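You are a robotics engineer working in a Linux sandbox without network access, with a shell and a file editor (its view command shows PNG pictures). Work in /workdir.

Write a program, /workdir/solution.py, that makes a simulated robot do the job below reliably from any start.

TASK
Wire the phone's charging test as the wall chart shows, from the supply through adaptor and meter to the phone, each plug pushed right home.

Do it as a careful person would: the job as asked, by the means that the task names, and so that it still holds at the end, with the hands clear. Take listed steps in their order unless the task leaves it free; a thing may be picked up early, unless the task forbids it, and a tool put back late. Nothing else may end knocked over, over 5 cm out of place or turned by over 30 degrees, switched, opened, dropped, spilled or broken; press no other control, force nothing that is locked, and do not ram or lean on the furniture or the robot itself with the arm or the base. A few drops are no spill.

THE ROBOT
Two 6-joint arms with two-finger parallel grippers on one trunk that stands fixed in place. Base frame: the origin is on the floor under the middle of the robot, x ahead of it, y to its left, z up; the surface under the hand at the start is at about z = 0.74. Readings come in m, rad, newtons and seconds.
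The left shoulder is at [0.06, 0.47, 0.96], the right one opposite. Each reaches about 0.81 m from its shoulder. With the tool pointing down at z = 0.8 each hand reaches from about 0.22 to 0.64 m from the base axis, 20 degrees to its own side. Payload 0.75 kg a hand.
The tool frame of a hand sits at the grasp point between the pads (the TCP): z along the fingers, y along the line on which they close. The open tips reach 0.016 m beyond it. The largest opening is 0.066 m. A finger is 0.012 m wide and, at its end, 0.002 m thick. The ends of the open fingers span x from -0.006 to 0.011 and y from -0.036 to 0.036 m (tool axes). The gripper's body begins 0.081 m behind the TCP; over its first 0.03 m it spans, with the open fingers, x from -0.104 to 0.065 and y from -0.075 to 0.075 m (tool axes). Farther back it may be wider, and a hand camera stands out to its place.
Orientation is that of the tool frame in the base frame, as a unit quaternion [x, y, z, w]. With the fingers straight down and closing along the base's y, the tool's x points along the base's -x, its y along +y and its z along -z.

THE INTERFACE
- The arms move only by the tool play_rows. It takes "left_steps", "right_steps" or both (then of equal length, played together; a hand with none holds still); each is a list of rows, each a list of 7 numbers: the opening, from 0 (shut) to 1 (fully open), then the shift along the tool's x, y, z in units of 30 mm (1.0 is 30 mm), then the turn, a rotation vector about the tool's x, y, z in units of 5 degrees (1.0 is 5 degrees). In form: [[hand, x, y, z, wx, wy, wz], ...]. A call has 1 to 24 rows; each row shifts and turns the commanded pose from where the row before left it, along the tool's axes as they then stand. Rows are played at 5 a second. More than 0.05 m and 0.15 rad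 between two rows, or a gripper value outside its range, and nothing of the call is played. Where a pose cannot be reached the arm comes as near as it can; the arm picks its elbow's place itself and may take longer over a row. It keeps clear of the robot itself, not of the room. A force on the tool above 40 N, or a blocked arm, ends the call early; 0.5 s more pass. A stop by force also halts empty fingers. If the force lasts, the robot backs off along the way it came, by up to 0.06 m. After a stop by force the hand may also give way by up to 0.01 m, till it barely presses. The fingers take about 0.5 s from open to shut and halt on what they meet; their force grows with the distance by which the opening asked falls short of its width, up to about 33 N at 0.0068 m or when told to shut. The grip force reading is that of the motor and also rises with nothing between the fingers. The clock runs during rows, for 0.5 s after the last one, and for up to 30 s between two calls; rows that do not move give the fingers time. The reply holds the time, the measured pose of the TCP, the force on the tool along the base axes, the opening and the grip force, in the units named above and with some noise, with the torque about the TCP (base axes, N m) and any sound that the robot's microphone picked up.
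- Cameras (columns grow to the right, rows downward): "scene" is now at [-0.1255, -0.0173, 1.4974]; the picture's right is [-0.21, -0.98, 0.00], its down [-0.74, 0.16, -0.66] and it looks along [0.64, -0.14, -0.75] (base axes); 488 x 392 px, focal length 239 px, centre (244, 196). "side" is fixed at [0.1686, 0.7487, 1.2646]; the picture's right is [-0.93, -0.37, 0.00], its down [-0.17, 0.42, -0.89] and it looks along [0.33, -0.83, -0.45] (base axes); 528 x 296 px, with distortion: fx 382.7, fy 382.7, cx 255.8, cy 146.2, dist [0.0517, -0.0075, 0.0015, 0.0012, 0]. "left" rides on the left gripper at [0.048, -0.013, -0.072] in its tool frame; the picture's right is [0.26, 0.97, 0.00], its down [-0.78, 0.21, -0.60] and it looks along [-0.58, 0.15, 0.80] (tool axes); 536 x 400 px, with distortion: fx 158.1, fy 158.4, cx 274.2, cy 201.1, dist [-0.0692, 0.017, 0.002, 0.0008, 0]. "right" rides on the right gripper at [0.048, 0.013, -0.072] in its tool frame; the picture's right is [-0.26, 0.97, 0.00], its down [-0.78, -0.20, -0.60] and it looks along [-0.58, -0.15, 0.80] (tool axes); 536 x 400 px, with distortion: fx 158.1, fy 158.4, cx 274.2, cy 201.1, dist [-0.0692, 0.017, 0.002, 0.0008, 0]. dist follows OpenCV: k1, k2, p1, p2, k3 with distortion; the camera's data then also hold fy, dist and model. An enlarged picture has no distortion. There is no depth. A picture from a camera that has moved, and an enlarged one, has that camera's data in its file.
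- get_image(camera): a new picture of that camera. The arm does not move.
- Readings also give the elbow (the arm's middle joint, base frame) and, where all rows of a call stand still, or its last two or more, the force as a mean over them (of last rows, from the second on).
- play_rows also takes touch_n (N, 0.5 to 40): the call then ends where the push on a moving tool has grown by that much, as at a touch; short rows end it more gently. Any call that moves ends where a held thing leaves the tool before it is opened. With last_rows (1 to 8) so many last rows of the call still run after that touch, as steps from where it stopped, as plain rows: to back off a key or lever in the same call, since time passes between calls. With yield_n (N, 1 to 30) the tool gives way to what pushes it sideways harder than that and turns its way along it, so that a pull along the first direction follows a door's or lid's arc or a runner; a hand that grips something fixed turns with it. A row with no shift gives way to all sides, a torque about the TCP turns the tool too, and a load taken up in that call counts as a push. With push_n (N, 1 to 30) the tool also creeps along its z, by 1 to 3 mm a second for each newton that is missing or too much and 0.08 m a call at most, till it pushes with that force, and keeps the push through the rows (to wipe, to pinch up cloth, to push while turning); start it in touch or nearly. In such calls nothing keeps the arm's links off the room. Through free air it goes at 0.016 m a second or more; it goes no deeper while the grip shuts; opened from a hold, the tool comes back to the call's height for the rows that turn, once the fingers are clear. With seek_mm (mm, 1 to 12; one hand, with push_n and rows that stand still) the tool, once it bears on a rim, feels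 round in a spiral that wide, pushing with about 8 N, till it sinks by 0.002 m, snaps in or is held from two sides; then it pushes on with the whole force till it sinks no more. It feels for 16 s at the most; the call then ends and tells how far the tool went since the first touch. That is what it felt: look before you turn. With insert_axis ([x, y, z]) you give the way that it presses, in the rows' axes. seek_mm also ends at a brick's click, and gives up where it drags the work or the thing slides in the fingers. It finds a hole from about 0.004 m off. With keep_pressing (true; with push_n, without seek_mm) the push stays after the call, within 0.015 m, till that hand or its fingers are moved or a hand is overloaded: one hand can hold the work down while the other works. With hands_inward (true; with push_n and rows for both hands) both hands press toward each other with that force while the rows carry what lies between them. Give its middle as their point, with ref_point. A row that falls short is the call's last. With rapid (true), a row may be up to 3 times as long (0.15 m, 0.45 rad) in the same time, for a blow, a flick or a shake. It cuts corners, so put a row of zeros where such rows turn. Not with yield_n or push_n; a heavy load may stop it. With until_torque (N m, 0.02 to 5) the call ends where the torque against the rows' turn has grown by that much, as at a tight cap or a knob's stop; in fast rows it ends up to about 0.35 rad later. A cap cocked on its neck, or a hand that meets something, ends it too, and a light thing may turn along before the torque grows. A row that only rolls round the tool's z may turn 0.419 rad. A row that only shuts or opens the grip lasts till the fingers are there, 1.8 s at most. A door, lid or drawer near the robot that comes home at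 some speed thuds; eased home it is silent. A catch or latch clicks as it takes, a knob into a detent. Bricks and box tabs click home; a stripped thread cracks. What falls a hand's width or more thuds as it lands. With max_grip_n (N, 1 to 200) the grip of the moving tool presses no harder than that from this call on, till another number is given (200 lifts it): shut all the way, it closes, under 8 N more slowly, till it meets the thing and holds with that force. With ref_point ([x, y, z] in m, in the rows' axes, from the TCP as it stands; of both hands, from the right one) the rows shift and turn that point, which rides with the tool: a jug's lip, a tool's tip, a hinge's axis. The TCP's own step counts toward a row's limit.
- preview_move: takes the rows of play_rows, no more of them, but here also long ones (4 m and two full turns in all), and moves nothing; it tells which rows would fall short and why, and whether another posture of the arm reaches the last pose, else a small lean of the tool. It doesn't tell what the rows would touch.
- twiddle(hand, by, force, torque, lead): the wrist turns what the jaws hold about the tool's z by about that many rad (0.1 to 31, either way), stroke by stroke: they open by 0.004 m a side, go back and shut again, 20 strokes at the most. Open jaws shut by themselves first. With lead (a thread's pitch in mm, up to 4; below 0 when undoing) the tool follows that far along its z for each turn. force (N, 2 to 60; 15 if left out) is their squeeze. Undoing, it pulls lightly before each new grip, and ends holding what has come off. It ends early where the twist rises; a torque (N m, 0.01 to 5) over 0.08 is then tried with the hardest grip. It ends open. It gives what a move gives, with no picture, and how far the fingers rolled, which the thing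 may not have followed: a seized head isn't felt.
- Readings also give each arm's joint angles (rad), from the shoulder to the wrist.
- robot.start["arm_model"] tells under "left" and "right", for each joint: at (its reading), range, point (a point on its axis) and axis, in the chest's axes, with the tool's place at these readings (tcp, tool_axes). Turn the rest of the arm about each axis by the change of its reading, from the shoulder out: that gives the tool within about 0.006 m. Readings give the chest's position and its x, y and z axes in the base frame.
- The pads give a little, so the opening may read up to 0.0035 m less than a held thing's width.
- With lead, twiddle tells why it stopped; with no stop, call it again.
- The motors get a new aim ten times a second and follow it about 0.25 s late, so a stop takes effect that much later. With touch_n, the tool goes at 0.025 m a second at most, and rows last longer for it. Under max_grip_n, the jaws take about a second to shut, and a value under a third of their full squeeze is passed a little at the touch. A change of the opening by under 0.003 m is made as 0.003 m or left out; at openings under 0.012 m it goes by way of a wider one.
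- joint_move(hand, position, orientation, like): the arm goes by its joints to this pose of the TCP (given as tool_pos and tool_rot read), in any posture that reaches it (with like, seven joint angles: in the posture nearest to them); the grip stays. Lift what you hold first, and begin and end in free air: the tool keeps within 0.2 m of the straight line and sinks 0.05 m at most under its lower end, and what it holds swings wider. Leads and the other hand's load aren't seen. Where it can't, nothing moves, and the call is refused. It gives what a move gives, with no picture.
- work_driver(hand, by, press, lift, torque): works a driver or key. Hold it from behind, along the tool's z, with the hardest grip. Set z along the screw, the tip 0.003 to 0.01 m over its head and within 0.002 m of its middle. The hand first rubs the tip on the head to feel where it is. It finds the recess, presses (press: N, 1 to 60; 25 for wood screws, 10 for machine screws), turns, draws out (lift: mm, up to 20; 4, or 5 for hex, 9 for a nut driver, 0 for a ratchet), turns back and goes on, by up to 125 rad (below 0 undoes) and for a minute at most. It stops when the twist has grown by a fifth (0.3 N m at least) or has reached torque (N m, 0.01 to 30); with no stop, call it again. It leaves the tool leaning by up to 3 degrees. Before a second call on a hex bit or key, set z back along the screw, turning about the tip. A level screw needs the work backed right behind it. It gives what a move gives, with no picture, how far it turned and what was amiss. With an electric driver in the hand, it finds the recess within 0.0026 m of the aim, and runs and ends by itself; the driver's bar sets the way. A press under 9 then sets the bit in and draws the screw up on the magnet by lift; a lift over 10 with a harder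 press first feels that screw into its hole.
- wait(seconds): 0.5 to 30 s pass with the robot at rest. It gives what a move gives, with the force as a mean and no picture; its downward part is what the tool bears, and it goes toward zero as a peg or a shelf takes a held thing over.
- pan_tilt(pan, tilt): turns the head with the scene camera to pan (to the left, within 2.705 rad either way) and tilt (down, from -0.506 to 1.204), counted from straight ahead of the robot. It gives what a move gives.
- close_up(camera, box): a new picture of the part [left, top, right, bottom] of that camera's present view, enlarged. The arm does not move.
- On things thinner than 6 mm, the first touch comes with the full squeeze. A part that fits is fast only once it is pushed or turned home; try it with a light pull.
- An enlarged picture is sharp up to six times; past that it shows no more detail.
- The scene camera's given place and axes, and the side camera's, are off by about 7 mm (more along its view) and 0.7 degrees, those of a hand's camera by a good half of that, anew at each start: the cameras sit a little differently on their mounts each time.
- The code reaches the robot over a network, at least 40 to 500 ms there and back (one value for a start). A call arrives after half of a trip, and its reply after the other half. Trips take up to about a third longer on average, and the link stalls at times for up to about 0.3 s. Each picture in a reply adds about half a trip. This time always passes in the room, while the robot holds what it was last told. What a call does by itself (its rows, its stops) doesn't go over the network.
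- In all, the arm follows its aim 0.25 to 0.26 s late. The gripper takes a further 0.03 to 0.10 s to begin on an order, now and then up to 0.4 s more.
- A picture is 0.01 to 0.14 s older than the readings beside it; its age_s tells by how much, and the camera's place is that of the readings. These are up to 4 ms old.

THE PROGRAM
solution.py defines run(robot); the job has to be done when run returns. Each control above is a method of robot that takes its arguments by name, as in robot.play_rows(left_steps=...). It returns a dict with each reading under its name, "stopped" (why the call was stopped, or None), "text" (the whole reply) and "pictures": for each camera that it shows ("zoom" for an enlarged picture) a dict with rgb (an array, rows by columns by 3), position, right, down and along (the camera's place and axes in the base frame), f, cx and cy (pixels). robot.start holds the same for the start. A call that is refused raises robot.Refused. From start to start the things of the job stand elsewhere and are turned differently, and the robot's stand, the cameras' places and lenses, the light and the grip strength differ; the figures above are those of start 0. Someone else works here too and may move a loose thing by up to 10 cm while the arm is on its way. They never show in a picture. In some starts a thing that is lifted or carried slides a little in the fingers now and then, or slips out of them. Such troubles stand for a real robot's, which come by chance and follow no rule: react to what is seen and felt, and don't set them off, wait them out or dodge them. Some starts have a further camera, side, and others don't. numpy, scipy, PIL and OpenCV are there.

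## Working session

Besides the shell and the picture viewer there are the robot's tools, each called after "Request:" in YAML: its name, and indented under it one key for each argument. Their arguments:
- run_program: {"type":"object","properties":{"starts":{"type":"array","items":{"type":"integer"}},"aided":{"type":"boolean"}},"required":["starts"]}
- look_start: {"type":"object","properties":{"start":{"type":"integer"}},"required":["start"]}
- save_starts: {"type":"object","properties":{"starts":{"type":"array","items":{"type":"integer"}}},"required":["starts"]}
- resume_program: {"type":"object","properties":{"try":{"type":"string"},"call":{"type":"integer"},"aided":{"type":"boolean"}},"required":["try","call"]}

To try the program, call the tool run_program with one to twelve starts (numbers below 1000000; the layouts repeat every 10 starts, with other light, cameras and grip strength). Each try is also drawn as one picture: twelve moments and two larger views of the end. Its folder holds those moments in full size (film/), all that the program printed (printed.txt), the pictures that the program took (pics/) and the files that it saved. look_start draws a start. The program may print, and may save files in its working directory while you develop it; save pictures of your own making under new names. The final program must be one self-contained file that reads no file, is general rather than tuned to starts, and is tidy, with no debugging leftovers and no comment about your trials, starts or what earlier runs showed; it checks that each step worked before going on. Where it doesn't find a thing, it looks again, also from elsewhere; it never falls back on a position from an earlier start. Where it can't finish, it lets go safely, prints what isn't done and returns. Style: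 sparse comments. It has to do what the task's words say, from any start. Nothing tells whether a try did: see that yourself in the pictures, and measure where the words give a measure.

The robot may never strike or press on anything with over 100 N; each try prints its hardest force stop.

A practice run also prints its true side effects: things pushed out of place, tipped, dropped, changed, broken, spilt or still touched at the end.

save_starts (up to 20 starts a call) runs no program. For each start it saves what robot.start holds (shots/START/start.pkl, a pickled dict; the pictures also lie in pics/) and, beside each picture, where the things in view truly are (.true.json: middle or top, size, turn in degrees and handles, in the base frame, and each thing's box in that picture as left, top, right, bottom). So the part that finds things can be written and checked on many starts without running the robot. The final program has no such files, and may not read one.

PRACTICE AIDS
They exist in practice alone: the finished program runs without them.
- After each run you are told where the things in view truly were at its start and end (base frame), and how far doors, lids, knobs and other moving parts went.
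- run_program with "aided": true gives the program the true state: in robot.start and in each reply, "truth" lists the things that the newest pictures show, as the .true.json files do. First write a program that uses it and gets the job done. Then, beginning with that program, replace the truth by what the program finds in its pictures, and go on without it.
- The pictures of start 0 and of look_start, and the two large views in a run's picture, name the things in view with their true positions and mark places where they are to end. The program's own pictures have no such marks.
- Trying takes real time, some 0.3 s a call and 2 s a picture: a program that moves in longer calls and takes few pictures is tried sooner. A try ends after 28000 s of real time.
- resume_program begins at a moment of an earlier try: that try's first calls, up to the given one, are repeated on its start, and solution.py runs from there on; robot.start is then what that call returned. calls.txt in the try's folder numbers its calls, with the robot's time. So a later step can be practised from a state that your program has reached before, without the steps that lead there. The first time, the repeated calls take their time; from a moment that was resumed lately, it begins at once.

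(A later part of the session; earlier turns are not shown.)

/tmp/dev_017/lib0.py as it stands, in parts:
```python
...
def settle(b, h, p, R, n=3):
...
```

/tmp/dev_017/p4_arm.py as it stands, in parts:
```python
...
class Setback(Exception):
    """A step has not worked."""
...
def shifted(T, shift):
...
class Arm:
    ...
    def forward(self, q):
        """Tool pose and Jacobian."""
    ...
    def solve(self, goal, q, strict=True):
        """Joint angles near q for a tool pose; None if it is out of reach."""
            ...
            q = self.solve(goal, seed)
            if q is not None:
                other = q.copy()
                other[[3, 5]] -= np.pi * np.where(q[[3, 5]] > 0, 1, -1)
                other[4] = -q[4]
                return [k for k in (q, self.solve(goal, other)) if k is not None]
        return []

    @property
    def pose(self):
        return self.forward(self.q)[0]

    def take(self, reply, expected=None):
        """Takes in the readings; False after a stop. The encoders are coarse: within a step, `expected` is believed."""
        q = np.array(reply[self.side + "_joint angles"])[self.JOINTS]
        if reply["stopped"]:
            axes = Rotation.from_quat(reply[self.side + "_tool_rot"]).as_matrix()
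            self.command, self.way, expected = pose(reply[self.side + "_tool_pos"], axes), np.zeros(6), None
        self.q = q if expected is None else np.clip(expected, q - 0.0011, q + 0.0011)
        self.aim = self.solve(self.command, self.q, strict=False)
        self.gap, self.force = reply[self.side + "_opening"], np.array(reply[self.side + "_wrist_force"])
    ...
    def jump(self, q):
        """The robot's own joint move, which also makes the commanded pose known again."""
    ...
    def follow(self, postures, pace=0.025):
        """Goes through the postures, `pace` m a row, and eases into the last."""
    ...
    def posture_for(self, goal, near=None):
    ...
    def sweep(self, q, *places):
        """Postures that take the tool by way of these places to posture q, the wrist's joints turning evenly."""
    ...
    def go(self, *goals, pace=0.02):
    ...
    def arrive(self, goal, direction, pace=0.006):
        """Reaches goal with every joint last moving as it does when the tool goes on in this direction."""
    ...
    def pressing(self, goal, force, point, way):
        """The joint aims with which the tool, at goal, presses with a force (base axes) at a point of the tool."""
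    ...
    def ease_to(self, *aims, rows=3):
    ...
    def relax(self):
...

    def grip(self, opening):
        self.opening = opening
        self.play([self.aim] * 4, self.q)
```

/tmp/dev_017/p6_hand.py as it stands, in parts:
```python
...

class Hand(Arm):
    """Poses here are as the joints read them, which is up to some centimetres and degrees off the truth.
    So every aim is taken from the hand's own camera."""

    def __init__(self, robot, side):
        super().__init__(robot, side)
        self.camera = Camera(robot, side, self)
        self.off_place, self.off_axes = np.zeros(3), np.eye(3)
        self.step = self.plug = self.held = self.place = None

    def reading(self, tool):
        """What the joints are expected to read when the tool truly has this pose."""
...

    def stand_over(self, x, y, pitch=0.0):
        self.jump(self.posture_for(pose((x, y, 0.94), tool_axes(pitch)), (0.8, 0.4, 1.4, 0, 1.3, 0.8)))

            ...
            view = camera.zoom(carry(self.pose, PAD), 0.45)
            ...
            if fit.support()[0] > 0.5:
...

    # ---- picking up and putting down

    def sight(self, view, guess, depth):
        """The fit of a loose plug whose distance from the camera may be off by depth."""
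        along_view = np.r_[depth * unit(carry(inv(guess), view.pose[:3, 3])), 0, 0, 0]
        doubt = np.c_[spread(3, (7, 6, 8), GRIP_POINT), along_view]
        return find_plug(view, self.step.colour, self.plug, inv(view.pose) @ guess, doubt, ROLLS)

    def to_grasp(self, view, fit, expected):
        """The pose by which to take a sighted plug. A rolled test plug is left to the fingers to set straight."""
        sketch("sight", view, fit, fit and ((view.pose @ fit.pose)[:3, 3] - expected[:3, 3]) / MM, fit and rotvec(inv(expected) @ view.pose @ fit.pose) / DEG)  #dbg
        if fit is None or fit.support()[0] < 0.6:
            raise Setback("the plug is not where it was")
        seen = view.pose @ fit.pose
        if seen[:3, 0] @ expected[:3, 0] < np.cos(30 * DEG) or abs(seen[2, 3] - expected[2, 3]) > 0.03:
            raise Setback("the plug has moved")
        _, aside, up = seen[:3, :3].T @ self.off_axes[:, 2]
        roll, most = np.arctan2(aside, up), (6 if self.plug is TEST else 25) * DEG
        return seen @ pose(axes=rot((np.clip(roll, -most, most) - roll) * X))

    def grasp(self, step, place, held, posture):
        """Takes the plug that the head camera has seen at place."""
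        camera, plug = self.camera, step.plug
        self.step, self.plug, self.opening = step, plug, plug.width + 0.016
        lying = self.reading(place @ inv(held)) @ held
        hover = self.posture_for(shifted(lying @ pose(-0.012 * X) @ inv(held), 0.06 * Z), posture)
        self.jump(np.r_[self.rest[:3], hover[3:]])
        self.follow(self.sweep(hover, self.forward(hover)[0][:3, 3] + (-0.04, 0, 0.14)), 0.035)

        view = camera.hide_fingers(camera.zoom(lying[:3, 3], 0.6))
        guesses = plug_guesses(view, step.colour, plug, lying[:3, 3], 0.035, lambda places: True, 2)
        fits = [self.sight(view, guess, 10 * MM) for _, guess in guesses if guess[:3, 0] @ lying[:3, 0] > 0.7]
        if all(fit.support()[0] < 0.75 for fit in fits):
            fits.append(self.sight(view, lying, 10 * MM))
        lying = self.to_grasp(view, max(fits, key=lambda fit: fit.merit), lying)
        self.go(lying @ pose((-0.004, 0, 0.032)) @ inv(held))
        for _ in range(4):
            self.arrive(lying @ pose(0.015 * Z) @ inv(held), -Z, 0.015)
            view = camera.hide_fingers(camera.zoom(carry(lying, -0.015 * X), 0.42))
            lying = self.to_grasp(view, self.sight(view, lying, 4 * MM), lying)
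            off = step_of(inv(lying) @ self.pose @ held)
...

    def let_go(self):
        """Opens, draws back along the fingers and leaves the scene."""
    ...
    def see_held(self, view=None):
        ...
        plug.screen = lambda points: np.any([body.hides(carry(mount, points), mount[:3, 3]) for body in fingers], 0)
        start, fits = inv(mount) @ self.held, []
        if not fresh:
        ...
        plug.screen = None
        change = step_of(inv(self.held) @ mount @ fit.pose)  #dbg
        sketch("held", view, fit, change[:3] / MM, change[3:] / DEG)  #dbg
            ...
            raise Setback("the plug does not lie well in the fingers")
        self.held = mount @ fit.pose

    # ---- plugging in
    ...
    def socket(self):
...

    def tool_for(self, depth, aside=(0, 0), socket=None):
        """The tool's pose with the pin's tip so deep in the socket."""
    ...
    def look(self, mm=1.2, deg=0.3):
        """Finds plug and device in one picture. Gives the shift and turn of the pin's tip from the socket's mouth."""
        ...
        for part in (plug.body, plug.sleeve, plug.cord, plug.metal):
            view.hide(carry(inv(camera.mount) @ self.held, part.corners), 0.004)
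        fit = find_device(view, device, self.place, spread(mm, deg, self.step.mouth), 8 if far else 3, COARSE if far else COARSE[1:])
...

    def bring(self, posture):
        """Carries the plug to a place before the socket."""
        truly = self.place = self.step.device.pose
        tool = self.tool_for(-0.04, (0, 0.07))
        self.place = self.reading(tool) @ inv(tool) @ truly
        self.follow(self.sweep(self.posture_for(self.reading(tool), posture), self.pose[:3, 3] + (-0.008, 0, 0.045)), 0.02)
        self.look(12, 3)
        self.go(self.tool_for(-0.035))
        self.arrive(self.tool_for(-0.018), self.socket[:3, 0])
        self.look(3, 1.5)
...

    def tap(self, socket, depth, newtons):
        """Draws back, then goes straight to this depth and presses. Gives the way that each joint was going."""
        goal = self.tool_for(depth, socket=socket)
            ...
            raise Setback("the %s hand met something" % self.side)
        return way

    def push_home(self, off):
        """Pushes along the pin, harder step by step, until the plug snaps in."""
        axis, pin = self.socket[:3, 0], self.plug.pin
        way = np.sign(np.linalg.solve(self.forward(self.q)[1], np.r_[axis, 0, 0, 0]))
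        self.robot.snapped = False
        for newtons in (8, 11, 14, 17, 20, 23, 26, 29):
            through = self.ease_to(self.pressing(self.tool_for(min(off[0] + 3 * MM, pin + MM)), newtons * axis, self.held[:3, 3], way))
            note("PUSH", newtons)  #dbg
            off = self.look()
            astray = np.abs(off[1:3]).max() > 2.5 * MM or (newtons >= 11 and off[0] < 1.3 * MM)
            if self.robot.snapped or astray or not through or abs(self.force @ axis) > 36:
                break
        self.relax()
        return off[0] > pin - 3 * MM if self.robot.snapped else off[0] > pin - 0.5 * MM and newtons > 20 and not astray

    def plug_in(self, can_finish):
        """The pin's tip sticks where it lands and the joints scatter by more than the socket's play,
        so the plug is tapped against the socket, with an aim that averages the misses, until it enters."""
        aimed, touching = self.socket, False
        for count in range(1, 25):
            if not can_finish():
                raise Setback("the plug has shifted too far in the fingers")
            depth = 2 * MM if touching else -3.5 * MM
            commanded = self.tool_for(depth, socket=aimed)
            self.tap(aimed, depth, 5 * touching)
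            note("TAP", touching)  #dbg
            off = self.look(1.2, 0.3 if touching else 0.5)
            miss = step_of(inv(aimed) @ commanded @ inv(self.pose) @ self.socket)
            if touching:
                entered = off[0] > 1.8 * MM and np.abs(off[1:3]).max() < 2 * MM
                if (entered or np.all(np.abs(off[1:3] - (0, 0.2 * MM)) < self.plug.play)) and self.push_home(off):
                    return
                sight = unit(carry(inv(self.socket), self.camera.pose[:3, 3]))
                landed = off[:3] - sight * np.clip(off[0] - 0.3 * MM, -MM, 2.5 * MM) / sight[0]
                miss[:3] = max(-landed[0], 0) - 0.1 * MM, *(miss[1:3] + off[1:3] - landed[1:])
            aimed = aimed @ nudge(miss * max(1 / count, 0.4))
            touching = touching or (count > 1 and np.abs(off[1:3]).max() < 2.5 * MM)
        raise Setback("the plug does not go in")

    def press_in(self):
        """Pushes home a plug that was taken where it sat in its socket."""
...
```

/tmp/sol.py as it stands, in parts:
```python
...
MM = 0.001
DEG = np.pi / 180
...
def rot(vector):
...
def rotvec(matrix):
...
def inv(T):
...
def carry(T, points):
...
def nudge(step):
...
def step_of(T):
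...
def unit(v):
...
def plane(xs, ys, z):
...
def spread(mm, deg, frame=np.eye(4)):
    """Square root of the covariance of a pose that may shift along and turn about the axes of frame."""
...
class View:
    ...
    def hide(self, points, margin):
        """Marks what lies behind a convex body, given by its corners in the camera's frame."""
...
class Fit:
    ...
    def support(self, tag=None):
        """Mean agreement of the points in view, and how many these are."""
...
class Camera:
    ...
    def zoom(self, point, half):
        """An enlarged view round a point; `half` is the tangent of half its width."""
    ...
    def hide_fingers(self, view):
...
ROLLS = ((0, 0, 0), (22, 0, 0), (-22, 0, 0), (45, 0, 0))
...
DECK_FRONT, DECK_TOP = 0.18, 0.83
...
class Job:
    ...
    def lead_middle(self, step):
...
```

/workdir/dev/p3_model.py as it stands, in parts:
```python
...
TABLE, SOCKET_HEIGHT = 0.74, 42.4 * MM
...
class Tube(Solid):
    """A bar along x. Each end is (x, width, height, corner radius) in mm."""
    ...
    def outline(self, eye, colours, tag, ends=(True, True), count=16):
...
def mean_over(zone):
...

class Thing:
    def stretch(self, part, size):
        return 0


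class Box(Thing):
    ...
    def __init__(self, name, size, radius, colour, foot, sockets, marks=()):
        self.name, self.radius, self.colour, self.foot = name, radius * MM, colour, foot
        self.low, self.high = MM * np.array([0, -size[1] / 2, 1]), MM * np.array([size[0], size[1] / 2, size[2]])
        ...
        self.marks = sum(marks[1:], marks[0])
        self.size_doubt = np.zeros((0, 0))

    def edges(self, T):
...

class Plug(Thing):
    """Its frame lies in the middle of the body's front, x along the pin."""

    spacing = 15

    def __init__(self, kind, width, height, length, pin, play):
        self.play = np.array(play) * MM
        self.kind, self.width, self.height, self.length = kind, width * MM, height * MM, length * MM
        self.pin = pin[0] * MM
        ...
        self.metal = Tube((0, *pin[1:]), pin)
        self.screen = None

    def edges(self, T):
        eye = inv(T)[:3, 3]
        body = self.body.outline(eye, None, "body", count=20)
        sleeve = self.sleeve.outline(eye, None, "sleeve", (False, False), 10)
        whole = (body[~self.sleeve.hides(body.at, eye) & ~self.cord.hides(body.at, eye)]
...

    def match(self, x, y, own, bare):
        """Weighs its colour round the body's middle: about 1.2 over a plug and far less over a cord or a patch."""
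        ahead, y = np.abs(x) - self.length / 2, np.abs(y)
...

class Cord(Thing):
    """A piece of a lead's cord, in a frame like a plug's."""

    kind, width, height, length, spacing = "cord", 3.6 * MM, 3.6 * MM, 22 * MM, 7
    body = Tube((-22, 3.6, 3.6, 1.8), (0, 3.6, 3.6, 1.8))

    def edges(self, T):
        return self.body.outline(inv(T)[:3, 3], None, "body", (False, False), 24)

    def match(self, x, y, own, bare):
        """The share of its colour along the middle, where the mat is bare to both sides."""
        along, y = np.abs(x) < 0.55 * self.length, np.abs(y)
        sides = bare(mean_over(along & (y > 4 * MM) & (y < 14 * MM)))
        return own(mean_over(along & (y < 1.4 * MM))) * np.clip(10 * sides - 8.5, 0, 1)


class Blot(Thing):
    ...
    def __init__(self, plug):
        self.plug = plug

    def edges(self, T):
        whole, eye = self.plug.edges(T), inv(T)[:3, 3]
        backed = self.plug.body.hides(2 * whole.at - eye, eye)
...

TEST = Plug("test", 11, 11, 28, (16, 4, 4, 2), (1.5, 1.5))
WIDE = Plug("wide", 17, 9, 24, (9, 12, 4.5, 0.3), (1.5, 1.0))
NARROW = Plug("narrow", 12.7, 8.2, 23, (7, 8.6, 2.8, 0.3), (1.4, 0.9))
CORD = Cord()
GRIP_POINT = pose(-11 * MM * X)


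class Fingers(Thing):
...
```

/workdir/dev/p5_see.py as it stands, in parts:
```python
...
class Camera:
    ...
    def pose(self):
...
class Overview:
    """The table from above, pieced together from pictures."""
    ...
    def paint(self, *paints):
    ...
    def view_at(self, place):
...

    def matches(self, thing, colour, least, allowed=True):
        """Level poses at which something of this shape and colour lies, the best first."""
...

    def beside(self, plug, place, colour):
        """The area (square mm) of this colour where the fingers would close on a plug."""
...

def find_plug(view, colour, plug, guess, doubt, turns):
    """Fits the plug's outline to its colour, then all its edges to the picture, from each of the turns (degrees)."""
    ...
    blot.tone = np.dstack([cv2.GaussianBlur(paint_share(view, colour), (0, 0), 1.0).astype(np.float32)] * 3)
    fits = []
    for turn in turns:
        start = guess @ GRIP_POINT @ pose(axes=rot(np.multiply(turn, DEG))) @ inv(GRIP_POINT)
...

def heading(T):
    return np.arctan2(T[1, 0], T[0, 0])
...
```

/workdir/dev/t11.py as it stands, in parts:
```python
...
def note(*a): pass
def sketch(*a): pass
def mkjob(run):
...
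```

View /tmp/m.png

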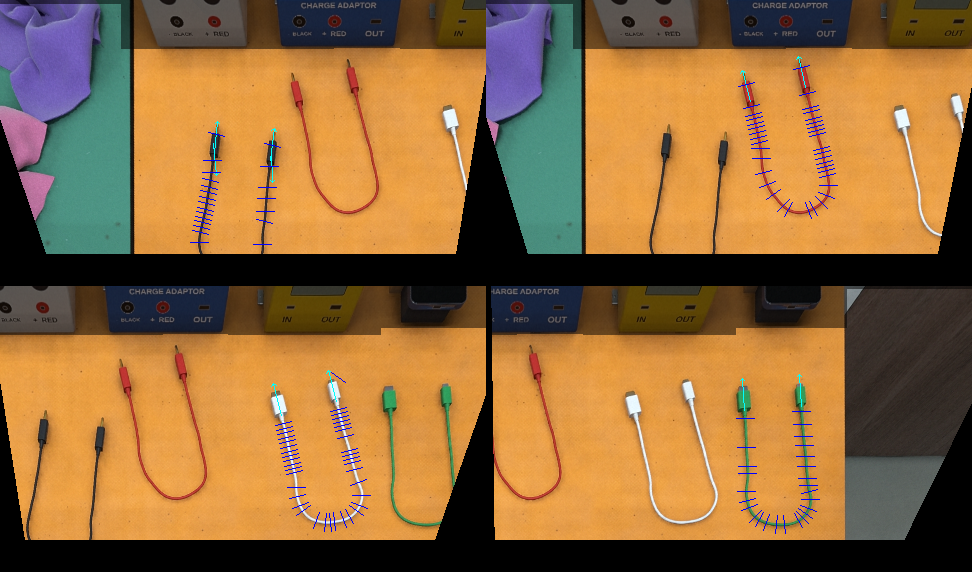

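```bash
cd /workdir/dev; python3 - <<'EOF'
s=open('p3_model.py').read()
s=s.replace('''class Thing:
    def stretch''','''class Thing:
    size_doubt = np.zeros((0, 0))

    def stretch''')
s=s.replace("        self.size_doubt = np.zeros((0, 0))\n","")
a=s.index('class Plug(Thing)'); b=s.index('        self.kind, self.width')
s=s[:a]+'''class Plug(Thing):
    """Its frame lies in the middle of the body's front, x along the pin."""

    spacing, tilt_doubt, least_match, least_support = 15, (7, 6), 0.6, 0.6

    def __init__(self, kind, width, height, length, pin, play, most_roll):
        self.play, self.most_roll, self.grip_heights = np.array(play) * MM, most_roll * DEG, [5 * MM]
'''+s[b:]
a=s.index('class Cord(Thing)'); b=s.index('    def match(self, x, y, own, bare):\n        """The share')
s=s[:a]+'''class Cord(Thing):
    """A piece of a lead's cord, in a frame like a plug's. Its bend is fitted; its height has to be felt."""

    kind, width, height, length = "cord", 3.6 * MM, 3.6 * MM, 22 * MM
    spacing, tilt_doubt, least_match, least_support = 7, (0.1, 1), 0.25, 0.35
    most_roll, grip_heights, size_doubt = 0, MM * np.arange(0, -15, -3), np.array([[1.5 * MM]])
    body = Tube((-22, 3.6, 3.6, 1.8), (0, 3.6, 3.6, 1.8))

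    def edges(self, T):
        return self.body.outline(inv(T)[:3, 3], None, "body", (False, False), 40)

    def stretch(self, part, size):
        return np.outer((2 * part.at[:, 0] / self.length + 1) ** 2 * size[0], Y)

'''+s[b:]
s=s.replace("        self.plug = plug\n\n    def edges(self, T):\n        whole, eye","        self.plug, self.stretch = plug, plug.stretch\n\n    def edges(self, T):\n        whole, eye")
s=s.replace('(16, 4, 4, 2), (1.5, 1.5))','(16, 4, 4, 2), (0.8, 0.8), 6)').replace('(1.5, 1.0))','(1.5, 1.0), 25)').replace('(1.4, 0.9))','(1.4, 0.9), 25)')
s=s.replace("GRIP_POINT = pose(-11 * MM * X)\n","GRIP_POINT = pose(-11 * MM * X)\nHALF_TURN = pose(axes=rot(np.pi * Z))\n")
open('p3_model.py','w').write(s)

s=open('p5_see.py').read()
a=s.index('    def matches(self'); b=s.index('    def beside')
s=s[:a]+'''    def matches(self, thing, colour):
        """Level poses of the middle of anything that has this shape and colour, the best first."""
        span, yaws = np.arange(-24, 25) * self.CELL, np.arange(-180, 180, 12) * DEG
        own, bare = (partial(cv2.filter2D, self.paint(paint), -1) for paint in (colour, "mat"))
        scores = [thing.match(*np.moveaxis(plane(span, span, 0) @ rot(yaw * Z), -1, 0)[:2], own, bare) for yaw in yaws]
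        best, turn = np.max(scores, 0), yaws[np.argmax(scores, 0)]
        peaks = np.argwhere((best >= cv2.dilate(best, np.ones((thing.spacing,) * 2, np.uint8))) & (best > thing.least_match))
        self.scores = sorted([best[tuple(k)] for k in peaks])[::-1]  #dbg
        return [pose(self.places[i, j], rot(turn[i, j] * Z)) for i, j in sorted(peaks, key=lambda k: -best[tuple(k)])]

'''+s[b:]
s=s.replace('''def find_plug(''','''def either_way(middle, plug):
    return [middle @ turn @ pose(plug.length / 2 * X) for turn in (np.eye(4), HALF_TURN)]


def find_plug(''')
s=s.replace('''    fits = []
    for turn in turns:''','''    fits, doubt = [], block_diag(doubt, plug.size_doubt)
    for turn in turns:''')
s=s.replace('''def heading(T):''','''def apart(a, b):
    return np.linalg.norm(a[:3, 3] - b[:3, 3])


def heading(T):''')
open('p5_see.py','w').write(s)
EOF
cat > t12.py <<'EOF'
from t11 import *
for s in sys.argv[1:]:
    job,d=mkjob('/workdir/runs/018_start%s'%s)
    for step in job.steps[::2]:
        t=time.time()
        views=[View(p) for p in d['tiles'][step.colour]]
        for v in views:
            for fr,lo,hi in [(np.eye(4),(0.05,-0.8,0.7),(DECK_FRONT+0.015,0.8,DECK_TOP))]+[(x.pose,x.low,x.high) for x in job.devices.values()]:
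                v.hide(carry(inv(v.pose)@fr,list(product(*zip(lo,hi)))),0.004)
        ov=Overview(views,(0.385,job.lead_middle(step)[1],TABLE+0.004),(0.2,0.34))
        plug=NARROW if step.plug is WIDE else TEST
        m=ov.matches(plug,step.colour); out=[]
        for sc,T in list(zip(ov.scores,m))[:4]:
            view=ov.view_at(T[:3,3]); r=[]
            for kind in ([TEST] if plug is TEST else [WIDE,NARROW]):
                for g in either_way(T,kind):
                    fit=find_plug(view,step.colour,kind,inv(view.pose)@g,spread((3,2,1),(3,3,8),GRIP_POINT),ROLLS[:1])
                    r.append('%.2f'%fit.support()[0])
            out.append('%.2f: %s'%(sc,' '.join(r)))
        print(s,step.colour,' | '.join(out),'%.1fs'%(time.time()-t))
EOF
python3 t12.py 0 1 2 3 4 5 6 7 8 9
```

```text
0 black 1.05: 0.95 0.96 | 1.01: 0.95 0.95 | 0.69: 0.40 0.28 | 0.66: 0.50 0.56 1.9s
0 red 1.20: 0.86 0.84 | 1.17: 0.95 0.95 1.3s
0 white 1.24: 0.95 0.86 0.61 0.54 | 1.20: 0.61 0.65 0.97 0.91 1.8s
0 green 1.20: 0.89 0.83 0.63 0.53 | 1.10: 0.64 0.60 0.91 0.85 1.9s
1 black 1.06: 0.94 0.94 | 1.02: 0.94 0.95 | 1.01: 0.94 0.94 | 0.98: 0.94 0.94 1.9s
1 red 1.21: 0.94 0.94 | 1.17: 0.95 0.96 1.2s
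1 white 1.27: 0.87 0.78 0.68 0.58 | 1.26: 0.63 0.70 0.85 0.78 | 0.61: 0.39 0.36 0.36 0.42 | 0.61: 0.42 0.34 0.42 0.38 3.0s
1 green 1.23: 0.86 0.77 0.63 0.70 | 1.12: 0.64 0.53 0.88 0.84 1.8s
2 black 1.04: 0.92 0.92 | 1.01: 0.90 0.90 | 0.67: 0.40 0.43 1.5s
2 red 1.21: 0.90 0.91 | 1.18: 0.79 0.81 1.0s
2 white 1.27: 0.67 0.59 0.92 0.85 | 1.25: 0.93 0.83 0.63 0.54 | 0.61: 0.44 0.39 0.57 0.65 | 0.60: 0.40 0.39 0.44 0.40 2.7s
2 green 1.17: 0.81 0.74 0.67 0.63 | 1.02: 0.70 0.57 0.79 0.75 1.9s
3 black 0.98: 0.93 0.93 | 0.97: 0.92 0.94 | 0.60: 0.40 0.56 1.2s
3 red 1.17: 0.94 0.95 | 1.13: 0.96 0.96 0.8s
3 white 1.25: 0.95 0.86 0.63 0.54 | 1.22: 0.67 0.52 0.96 0.87 | 0.61: 0.38 0.47 0.34 0.48 | 0.60: 0.39 0.41 0.41 0.44 2.1s
3 green 1.24: 0.81 0.74 0.59 0.55 | 1.10: 0.62 0.52 0.84 0.81 1.2s
4 black 1.14: 0.93 0.88 | 1.14: 0.94 0.93 | 0.71: 0.43 0.51 | 0.70: 0.41 0.46 1.2s
4 red 1.19: 0.93 0.93 | 1.17: 0.94 0.93 0.8s
4 white 1.27: 0.87 0.78 0.70 0.59 | 1.25: 0.62 0.71 0.94 0.87 1.2s
4 green 1.24: 0.91 0.85 0.62 0.59 | 1.11: 0.69 0.58 0.92 0.86 1.2s
5 black 1.06: 0.93 0.90 | 1.04: 0.94 0.92 | 0.72: 0.47 0.48 | 0.63: 0.46 0.45 1.3s
5 red 1.21: 0.94 0.96 | 1.20: 0.95 0.96 0.9s
5 white 1.25: 0.84 0.74 0.71 0.58 | 1.24: 0.60 0.50 0.84 0.75 | 0.64: 0.50 0.60 0.54 0.58 | 0.63: 0.50 0.47 0.51 0.41 2.1s
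5 green 1.20: 0.89 0.80 0.59 0.60 | 1.05: 0.68 0.66 0.82 0.78 1.4s
6 black 1.02: 0.93 0.94 | 1.02: 0.93 0.96 | 0.61: 0.34 0.42 1.8s
6 red 1.20: 0.94 0.96 | 1.15: 0.95 0.95 1.3s
6 white 1.25: 0.63 0.75 0.90 0.83 | 1.24: 0.93 0.84 0.63 0.54 1.3s
6 green 1.18: 0.91 0.81 0.62 0.65 | 1.02: 0.60 0.63 0.92 0.82 1.5s
7 black 1.10: 0.95 0.94 | 1.07: 0.94 0.93 | 0.74: 0.39 0.49 | 0.72: 0.44 0.51 1.4s
7 red 1.21: 0.96 0.94 | 1.18: 0.96 0.95 1.0s
7 white 1.28: 0.59 0.61 0.97 0.90 | 1.25: 0.95 0.85 0.62 0.53 | 0.61: 0.44 0.54 0.41 0.57 2.0s
7 green 1.23: 0.91 0.84 0.63 0.68 | 1.11: 0.68 0.69 0.90 0.84 1.4s
8 black 1.17: 0.94 0.93 | 1.14: 0.94 0.95 | 0.64: 0.39 0.29 1.5s
8 red 1.24: 0.93 0.94 | 1.20: 0.93 0.95 1.0s
8 white 1.27: 0.94 0.84 0.62 0.51 | 1.21: 0.58 0.60 0.97 0.87 | 0.60: 0.43 0.48 0.52 0.47 1.9s
8 green 1.18: 0.91 0.84 0.81 0.73 | 1.14: 0.60 0.53 0.87 0.85 1.3s
9 black 1.09: 0.91 0.88 | 1.02: 0.91 0.93 | 0.65: 0.38 0.38 | 0.61: 0.36 0.47 1.4s
9 red 1.12: 0.94 0.95 | 1.09: 0.95 0.96 0.9s
9 white 1.28: 0.60 0.65 0.94 0.86 | 1.27: 0.96 0.85 0.59 0.52 | 0.65: 0.44 0.47 0.37 0.57 | 0.65: 0.39 0.46 0.46 0.46 2.4s
9 green 1.17: 0.81 0.75 0.66 0.64 | 0.99: 0.65 0.50 0.82 0.74 1.5s
```

```bash
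cd /workdir/dev; python3 - <<'EOF'
s=open('p3_model.py').read()
a=s.index('        """Weighs its colour round'); b=s.index('class Cord(Thing)')
s=s[:a]+'''        """Weighs its colour round the body's middle: about 1.3 over a plug with its cord, far less over a cord or a patch."""
        ahead, y = np.abs(x) - self.length / 2, np.abs(y)
        outside = np.maximum(ahead, y - self.width / 2)
        around = (outside > 5 * MM) & (outside < 10 * MM) & ((x > -self.length / 2) | (y > 7 * MM))
        near, far = (np.abs(ahead - 8 * MM) < 5 * MM) & (y < 2.6 * MM), (np.abs(ahead - 24 * MM) < 5 * MM) & (y < 9 * MM)
        return own(mean_over(outside < 0) - mean_over(around) - np.sign(x) * (0.6 * mean_over(near) + 1.8 * mean_over(far)))


'''+s[b:]
s=s.replace("15, (7, 6), 0.6, 0.6","15, (7, 6), 0.75, 0.6")
open('p3_model.py','w').write(s)
s=open('p5_see.py').read()
s=s.replace("np.arange(-24, 25) * self.CELL","np.arange(-32, 33) * self.CELL")
open('p5_see.py','w').write(s)
s=open('t12.py').read()
a=s.index("            view=ov.view_at"); b=s.index("        print(s,")
s=s[:a]+"            out.append('%.2f@%d'%(sc,heading(T)/DEG))\n"+s[b:]
s=s.replace("print(s,step.colour,' | '.join(out),'%.1fs'%(time.time()-t))","print(s,step.colour,' '.join(out),end='\\n' if step.colour=='green' else '  |  ')")
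open('t12.py','w').write(s)
EOF
python3 t12.py 0 1 2 3 4 5 6 7 8 9; cd ..; python3 dev/sum.py runs/017_start15 | cut -c1-200 | head -5
```

```text
0 black 1.17@36 1.13@24 0.94@-132 0.94@-144  |  0 red 1.35@-24 1.32@-12 1.09@156 1.07@168  |  0 white 1.43@-12 1.41@-12 1.30@156 1.14@156  |  0 green 1.32@12 1.22@12 1.17@-180 1.07@0
1 black 1.15@0 1.10@0 0.96@-180 0.93@-180  |  1 red 1.33@12 1.30@12 1.13@-156 1.13@-156  |  1 white 1.51@12 1.49@12 1.38@-156 1.24@-156  |  1 green 1.34@0 1.24@0 1.24@-168 1.09@0
2 black 1.14@12 1.12@12 1.00@-156 0.95@-180  |  2 red 1.35@-12 1.33@-12 1.21@156 1.18@-180  |  2 white 1.49@-12 1.48@-12 1.39@-180 1.33@-12  |  2 green 1.25@0 1.12@0 1.11@-168 1.04@0
3 black 1.08@36 1.07@36 0.94@-156 0.90@-156  |  3 red 1.30@12 1.27@12 1.11@-156 1.10@-156  |  3 white 1.47@-12 1.44@-12 1.28@168 1.24@-12  |  3 green 1.34@0 1.22@-168 1.21@0 1.08@0
4 black 1.28@-12 1.27@-12 1.12@156 1.07@156  |  4 red 1.37@-12 1.35@-24 1.35@168 1.25@156  |  4 white 1.48@-36 1.46@-36 1.33@132 1.24@132  |  4 green 1.37@0 1.25@0 1.18@-180 1.08@0
5 black 1.14@-12 1.12@-12 0.99@-180 0.98@168  |  5 red 1.34@0 1.33@0 1.18@-180 1.12@168  |  5 white 1.50@24 1.48@24 1.32@-144 1.26@-156  |  5 green 1.29@-24 1.16@168 1.14@-24 1.02@-24
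6 black 1.13@36 1.11@36 0.97@-156 0.96@-156  |  6 red 1.35@36 1.30@36 1.17@-156 1.10@-132  |  6 white 1.48@24 1.45@24 1.41@-144 1.29@24  |  6 green 1.29@-36 1.19@156 1.14@-36 1.03@-24
7 black 1.25@12 1.18@12 1.10@-156 0.99@-156  |  7 red 1.37@12 1.35@12 1.21@-180 1.14@-180  |  7 white 1.48@0 1.43@0 1.32@-168 1.26@0  |  7 green 1.34@-24 1.22@-24 1.19@168 1.05@0
8 black 1.26@0 1.25@0 0.97@-168 0.94@-168  |  8 red 1.40@24 1.35@12 1.16@-144 1.05@-180  |  8 white 1.48@-36 1.43@-36 1.38@156 1.12@156  |  8 green 1.29@24 1.25@24 1.17@-168 1.11@0
9 black 1.18@24 1.10@24 0.95@-156 0.95@-168  |  9 red 1.27@24 1.22@24 1.08@-168 0.99@-168  |  9 white 1.50@0 1.50@0 1.39@-168 1.36@0  |  9 green 1.26@-12 1.12@156 1.08@-12 1.03@-24
## runs/017_start15
   16 black test supply - | L40 gg....l. p8 p11 p14 SNAP p17 s0.81/-1.78
   58 black test adaptor - | L40 g.. [85 SETBACK the plug has shifted too far in the fingers]
   85 black test adaptor - | s0.46/1.52 L45 g....l. p8 SNAP p11 s0.76/0.662
  124 red test supply + | L40 g....l. p8 p11 p14 p17 SNAP p20 s0.79/1.61
```

```bash
cd /workdir/dev; python3 - <<'EOF'
s=open('p3_model.py').read()
a=s.index('        """Weighs its colour round'); b=s.index('class Cord(Thing)')
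s=s[:a]+'''        """Weighs its colour round the body's middle: about 1 over a plug with its cord behind it, far less elsewhere."""
        ahead, y = np.abs(x) - self.length / 2, np.abs(y)
        outside = np.maximum(ahead, y - self.width / 2)
        around = (outside > 5 * MM) & (outside < 10 * MM) & ((x > -self.length / 2) | (y > 7 * MM))
        tail = (np.abs(ahead - 22 * MM) < 7 * MM) & (y < 9 * MM)
        return own(mean_over(outside < 0) - mean_over(around)) + np.clip(own(-2 * np.sign(x) * mean_over(tail)), -0.15, 0.15)


'''+s[b:]
s=s.replace("15, (7, 6), 0.75, 0.6","15, (7, 6), 0.6, 0.6")
open('p3_model.py','w').write(s)
EOF
python3 t12.py 0 1 2 3 4 5 6 7 8 9
```

```text
0 black 0.97@36 0.96@36  |  0 red 1.12@-24 1.11@-12  |  0 white 1.13@-12 1.12@-12  |  0 green 1.11@12 1.07@12
1 black 1.00@0 0.97@0 0.64@0  |  1 red 1.09@12 1.08@12  |  1 white 1.14@12 1.13@12  |  1 green 1.09@0 1.06@0
2 black 0.96@12 0.95@12 0.62@-180  |  2 red 1.13@-12 1.12@-12  |  2 white 1.13@-12 1.12@-12  |  2 green 1.06@0 0.95@12
3 black 0.93@36 0.92@36  |  3 red 1.08@12 1.04@12  |  3 white 1.13@-24 1.12@-12  |  3 green 1.09@0 1.03@0
4 black 1.08@-12 1.07@-12 0.61@0  |  4 red 1.14@-12 1.13@-24  |  4 white 1.14@-36 1.12@-36  |  4 green 1.12@0 1.06@0
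5 black 0.96@-12 0.94@0 0.70@132 0.68@-180  |  5 red 1.12@0 1.12@0  |  5 white 1.14@24 1.13@24  |  5 green 1.07@-24 0.94@-24
6 black 0.93@36 0.91@36 0.60@-180  |  6 red 1.11@36 1.10@36  |  6 white 1.13@24 1.12@24  |  6 green 1.09@-36 0.98@-24
7 black 1.05@12 0.99@12 0.63@-12 0.62@-180  |  7 red 1.10@12 1.07@12  |  7 white 1.13@0 1.13@12  |  7 green 1.11@-12 1.01@-24
8 black 1.04@0 1.03@0  |  8 red 1.13@24 1.12@12  |  8 white 1.14@-24 1.12@-36  |  8 green 1.09@12 1.07@24
9 black 0.98@24 0.91@24 0.64@132  |  9 red 1.07@24 1.03@24  |  9 white 1.14@0 1.13@0  |  9 green 1.06@-24 0.92@-24
```

```bash
cd /workdir/dev; python3 - <<'EOF'
s=open('p3_model.py').read()
s=s.replace('''        return own(mean_over(along & (y < 1.4 * MM))) * np.clip(10 * sides - 8.5, 0, 1)
''','''        thin = mean_over(along & (y < 1.4 * MM)) - 3 * mean_over(along & (y > 3.8 * MM) & (y < 5.5 * MM))
        return own(thin) * np.clip(10 * sides - 8.5, 0, 1)
''')
open('p3_model.py','w').write(s)

s=open('p4_arm.py').read()
s=s.replace('''    def grip(self, opening):
        self.opening = opening
        self.play([self.aim] * 4, self.q)
''','''    def settle(self, *goals):
        """Goes down through the goals until something holds the tool up, and takes the pressure off."""
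        sag = self.sag
        for goal in goals:
            self.go(goal, pace=0.006)
            note("settle", (self.pose[2, 3] - goal[2, 3]) / MM, self.force)  #dbg
            if self.pose[2, 3] > goal[2, 3] + 1.5 * MM:
                break
        self.sag = sag
        self.relax()

    def grip(self, opening):
        self.opening = opening
        for _ in range(3):
            if self.play([self.aim] * 4, self.q):
                break
''')
open('p4_arm.py','w').write(s)

s=open('p6_hand.py').read()
a=s.index('class Hand(Arm)')
head=s[:a].replace('''SLIPS =''','''SPOTS = plane(*[np.arange(-10, 11) * 0.2 * MM] * 2, 0)[..., :2].reshape(-1, 2)
SLIPS =''')
mid=s[a:s.index('    # ---- picking up')]
mid=mid.replace("        self.step = self.plug = self.held = self.place = None\n","        self.colour = self.plug = self.step = self.place = None\n        self.meant = self.seen = self.held = None\n")
mid=mid.replace('''    def stand_over''','''    @property
    def truly(self):
        return pose(self.pose[:3, 3] - self.off_place, self.off_axes.T @ self.pose[:3, :3])

    def stand_over''')
rest='''    # ---- picking up and putting down

    def sight(self, view, guess, depth):
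        """The fit of a loose plug whose distance from the camera may be off by depth."""
        along_view = np.r_[depth * unit(carry(inv(guess), view.pose[:3, 3])), 0, 0, 0]
        doubt = np.c_[spread(3, (*self.plug.tilt_doubt, 8), GRIP_POINT), along_view]
        return find_plug(view, self.colour, self.plug, inv(view.pose) @ guess, doubt, ROLLS)

    def to_grasp(self, view, fit, expected):
        """The pose by which to take a sighted plug. A rolled test plug is left to the fingers to set straight."""
        sketch("sight", view, fit, ((view.pose @ fit.pose)[:3, 3] - expected[:3, 3]) / MM, rotvec(inv(expected) @ view.pose @ fit.pose) / DEG, fit.size / MM)  #dbg
        if fit.support()[0] < self.plug.least_support:
            raise Setback("the %s is not where it was" % self.plug)
        seen = view.pose @ fit.pose
        if seen[:3, 0] @ expected[:3, 0] < np.cos(35 * DEG) or abs(seen[2, 3] - expected[2, 3]) > 0.035:
            raise Setback("the %s has moved" % self.plug)
        _, aside, up = seen[:3, :3].T @ self.off_axes[:, 2]
        roll, most = np.arctan2(aside, up), self.plug.most_roll
        return seen @ pose(axes=rot((np.clip(roll, -most, most) - roll) * X))

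    def grasp(self, colour, plug, place, held, posture):
        """Takes the plug, or the piece of cord, that the head camera has seen at place."""
        camera = self.camera
        self.colour, self.plug, self.opening = colour, plug, plug.width + 0.016
        lying = self.reading(place @ inv(held)) @ held
        hover = self.posture_for(shifted(lying @ pose(-0.012 * X) @ inv(held), 0.06 * Z), posture)
        self.jump(np.r_[self.rest[:3], hover[3:]])
        self.follow(self.sweep(hover, self.forward(hover)[0][:3, 3] + (-0.04, 0, 0.14)), 0.035)

        view = camera.hide_fingers(camera.zoom(lying[:3, 3], 0.6))
        guesses = [guess for middle in Overview([view], lying[:3, 3], (0.08, 0.08)).matches(plug, colour)
                   for guess in either_way(middle, plug) if guess[:3, 0] @ lying[:3, 0] > 0.8 and apart(guess, lying) < 0.045]
        fits = [self.sight(view, guess, 10 * MM) for guess in sorted(guesses, key=partial(apart, lying))[:2]]
        if all(fit.support()[0] < plug.least_support + 0.15 for fit in fits):
            fits.append(self.sight(view, lying, 10 * MM))
        lying = self.to_grasp(view, max(fits, key=lambda fit: fit.merit), lying)
        self.go(lying @ pose((-0.004, 0, 0.032)) @ inv(held))
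        for _ in range(4):
            self.arrive(lying @ pose(0.015 * Z) @ inv(held), -Z, 0.015)
            view = camera.hide_fingers(camera.zoom(carry(lying, -0.015 * X), 0.42))
            lying = self.to_grasp(view, self.sight(view, lying, 4 * MM), lying)
            off = step_of(inv(lying) @ self.pose @ held)
            note("PREGRASP", off[:3] / MM, off[3:] / DEG)  #dbg
            if np.abs(off[:2]).max() < 3 * MM and np.abs(off[3:]).max() < 5 * DEG:
                break
        self.settle(*(lying @ pose((height - plug.height / 2) * Z) @ inv(held) for height in plug.grip_heights))
        self.grip(0)
        note("gap", self.gap / MM, self.force)  #dbg
        if not -2.8 * MM < self.gap - plug.width < 1.6 * MM:
            raise Setback("the fingers have not closed on the %s" % plug)
        self.meant = self.seen = self.held = held
        self.off_place = self.pose[:3, 3] - (place @ inv(held))[:3, 3]

    def lift(self):
        self.go(shifted(self.pose, (-0.005, 0, 0.03)), pace=0.01)

    def lay(self, tool, posture):
        """Sets down what is held, with the tool truly at this pose."""
        goal = self.reading(tool)
        self.follow(self.sweep(self.posture_for(shifted(goal, 0.03 * Z), posture)), 0.015)
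        self.settle(*(shifted(goal, height * MM * Z) for height in (10, 5, 1)))

'''
b=s.index('    def let_go'); c=s.index('    def tap(')
part=s[b:c]
part=part.replace("start, fits = inv(mount) @ self.held, []","start, fits = inv(mount) @ self.seen, []")
part=part.replace("self.step.colour","self.colour").replace("step_of(inv(self.held) @ mount @ fit.pose)","step_of(inv(self.seen) @ mount @ fit.pose)")
part=part.replace('''        self.held = mount @ fit.pose
''','''        self.seen = self.held = mount @ fit.pose
        if plug is TEST:
            self.held = self.seen @ pose(axes=rot(np.arctan2(self.seen[1, 2], self.seen[1, 1]) * X))
''')
part=part.replace("view.hide(carry(inv(camera.mount) @ self.held, part.corners)","view.hide(carry(inv(camera.mount) @ self.seen, part.corners)")
part=part.replace('''    def bring(self, posture):
        """Carries the plug to a place before the socket."""
        truly = self.place = self.step.device.pose
''','''    def bring(self, step, posture, check_room):
        """Carries the plug to a place before the socket."""
        self.step = step
        truly = self.place = step.device.pose
''')
part=part.replace('''        self.look(12, 3)
''','''        self.look(12, 3)
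        check_room()
''')
part=part.replace('''    def tool_for(self, depth, aside=(0, 0), socket=None):''','''    def tool_for(self, depth, aside=(0, 0), socket=None):''')
tap=s[c:s.index('    def push_home')]
tap=tap.replace('''presses. Gives the way that each joint was going."""''','''presses."""''').replace("        return way\n","")
end='''    def push_home(self, off):
        """Pushes along the pin, harder step by step, until the plug snaps in or is seen to be right in."""
        axis, pin = self.socket[:3, 0], self.plug.pin
        way = np.sign(np.linalg.solve(self.forward(self.q)[1], np.r_[axis, 0, 0, 0]))
        self.robot.snapped = False
        for newtons in (8, 11, 14, 17, 20, 23, 26, 29):
            goal = self.tool_for(min(off[0] + 3 * MM, pin + MM))
            through = self.ease_to(self.pressing(goal, newtons * axis, self.held[:3, 3], way))
            note("PUSH", newtons)  #dbg
            off = self.look()
            astray = np.abs(off[1:3]).max() > 2.5 * MM or off[0] < (2.5 if newtons >= 20 else 1) * MM
            home = not astray and off[0] > pin - (3 if self.robot.snapped else 0.7) * MM and (self.robot.snapped or newtons > 20)
            if home or astray or not through or abs(self.force @ axis) > 36:
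                break
        self.relax()
        return home

    def plug_in(self, check_room):
        """The pin's tip sticks where it lands and the joints scatter by more than the socket's play,
        so the plug is tapped against the socket until it enters. The aim averages the misses
        and shuns the spots where the pin has met the face."""
        aimed, touching, play = self.socket, False, self.plug.play
        hole = np.exp(-0.5 * np.sum(((SPOTS - 0.2 * MM) / (0.7 * MM)) ** 2, 1))
        enters = np.exp(-np.sum(((SPOTS[:, None] - SPOTS) / play) ** 4, -1))
        for count in range(1, 25):
            check_room()
            depth, target = 2 * MM if touching else -3.5 * MM, pose((0, *SPOTS[np.argmax(enters @ hole)]))
            commanded = self.tool_for(depth, socket=aimed @ target)
            self.tap(aimed @ target, depth, 5 * touching)
            note("TAP", touching, target[1:3, 3] / MM)  #dbg
            off = self.look(1.2, 0.3 if touching else 0.5)
            miss = step_of(inv(aimed) @ commanded @ inv(self.pose) @ self.socket)
            if touching:
                entered = off[0] > 1.5 * MM and np.abs(off[1:3]).max() < 2 * MM
                if (entered or np.all(np.abs(off[1:3] - target[1:3, 3]) < play)) and self.push_home(off):
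                    return
                sight = unit(carry(inv(self.socket), self.camera.pose[:3, 3]))
                landed = off[:3] - sight * np.clip(off[0] - 0.3 * MM, -MM, 2.5 * MM) / sight[0]
                hole = hole * (1 - 0.7 * enters[np.linalg.norm(SPOTS - landed[1:], axis=1).argmin()] * (landed[0] > -0.5 * MM))
                miss[:3] = max(-landed[0], 0) - 0.1 * MM, *(miss[1:3] + off[1:3] - landed[1:])
            aimed = aimed @ nudge(miss * max(1 / count, 0.4))
            touching = touching or (count > 1 and np.abs(off[1:3]).max() < 2.5 * MM)
        raise Setback("the plug does not go in")

    def press_in(self, step):
        """Pushes home a plug that was taken where it sat in its socket."""
        self.step, self.place = step, self.pose @ self.held @ pose(2 * MM * X) @ inv(step.mouth)
        return self.push_home(self.look(4, 1.5))
'''
open('p6_hand.py','w').write(head+mid+rest+part+tap+end)

s=open('p3_model.py').read()
s=s.replace('''        self.screen = None

''','''        self.screen = None

    def __str__(self):
        return self.kind + " plug"

''')
s=s.replace('''    kind, width, height, length = "cord", 3.6''','''    width, height, length = 3.6''')
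s=s.replace('''    body = Tube((-22, 3.6, 3.6, 1.8), (0, 3.6, 3.6, 1.8))
''','''    body = Tube((-22, 3.6, 3.6, 1.8), (0, 3.6, 3.6, 1.8))

    def __str__(self):
        return "cord"
''')
open('p3_model.py','w').write(s)
EOF
```

```text
(no output)
```

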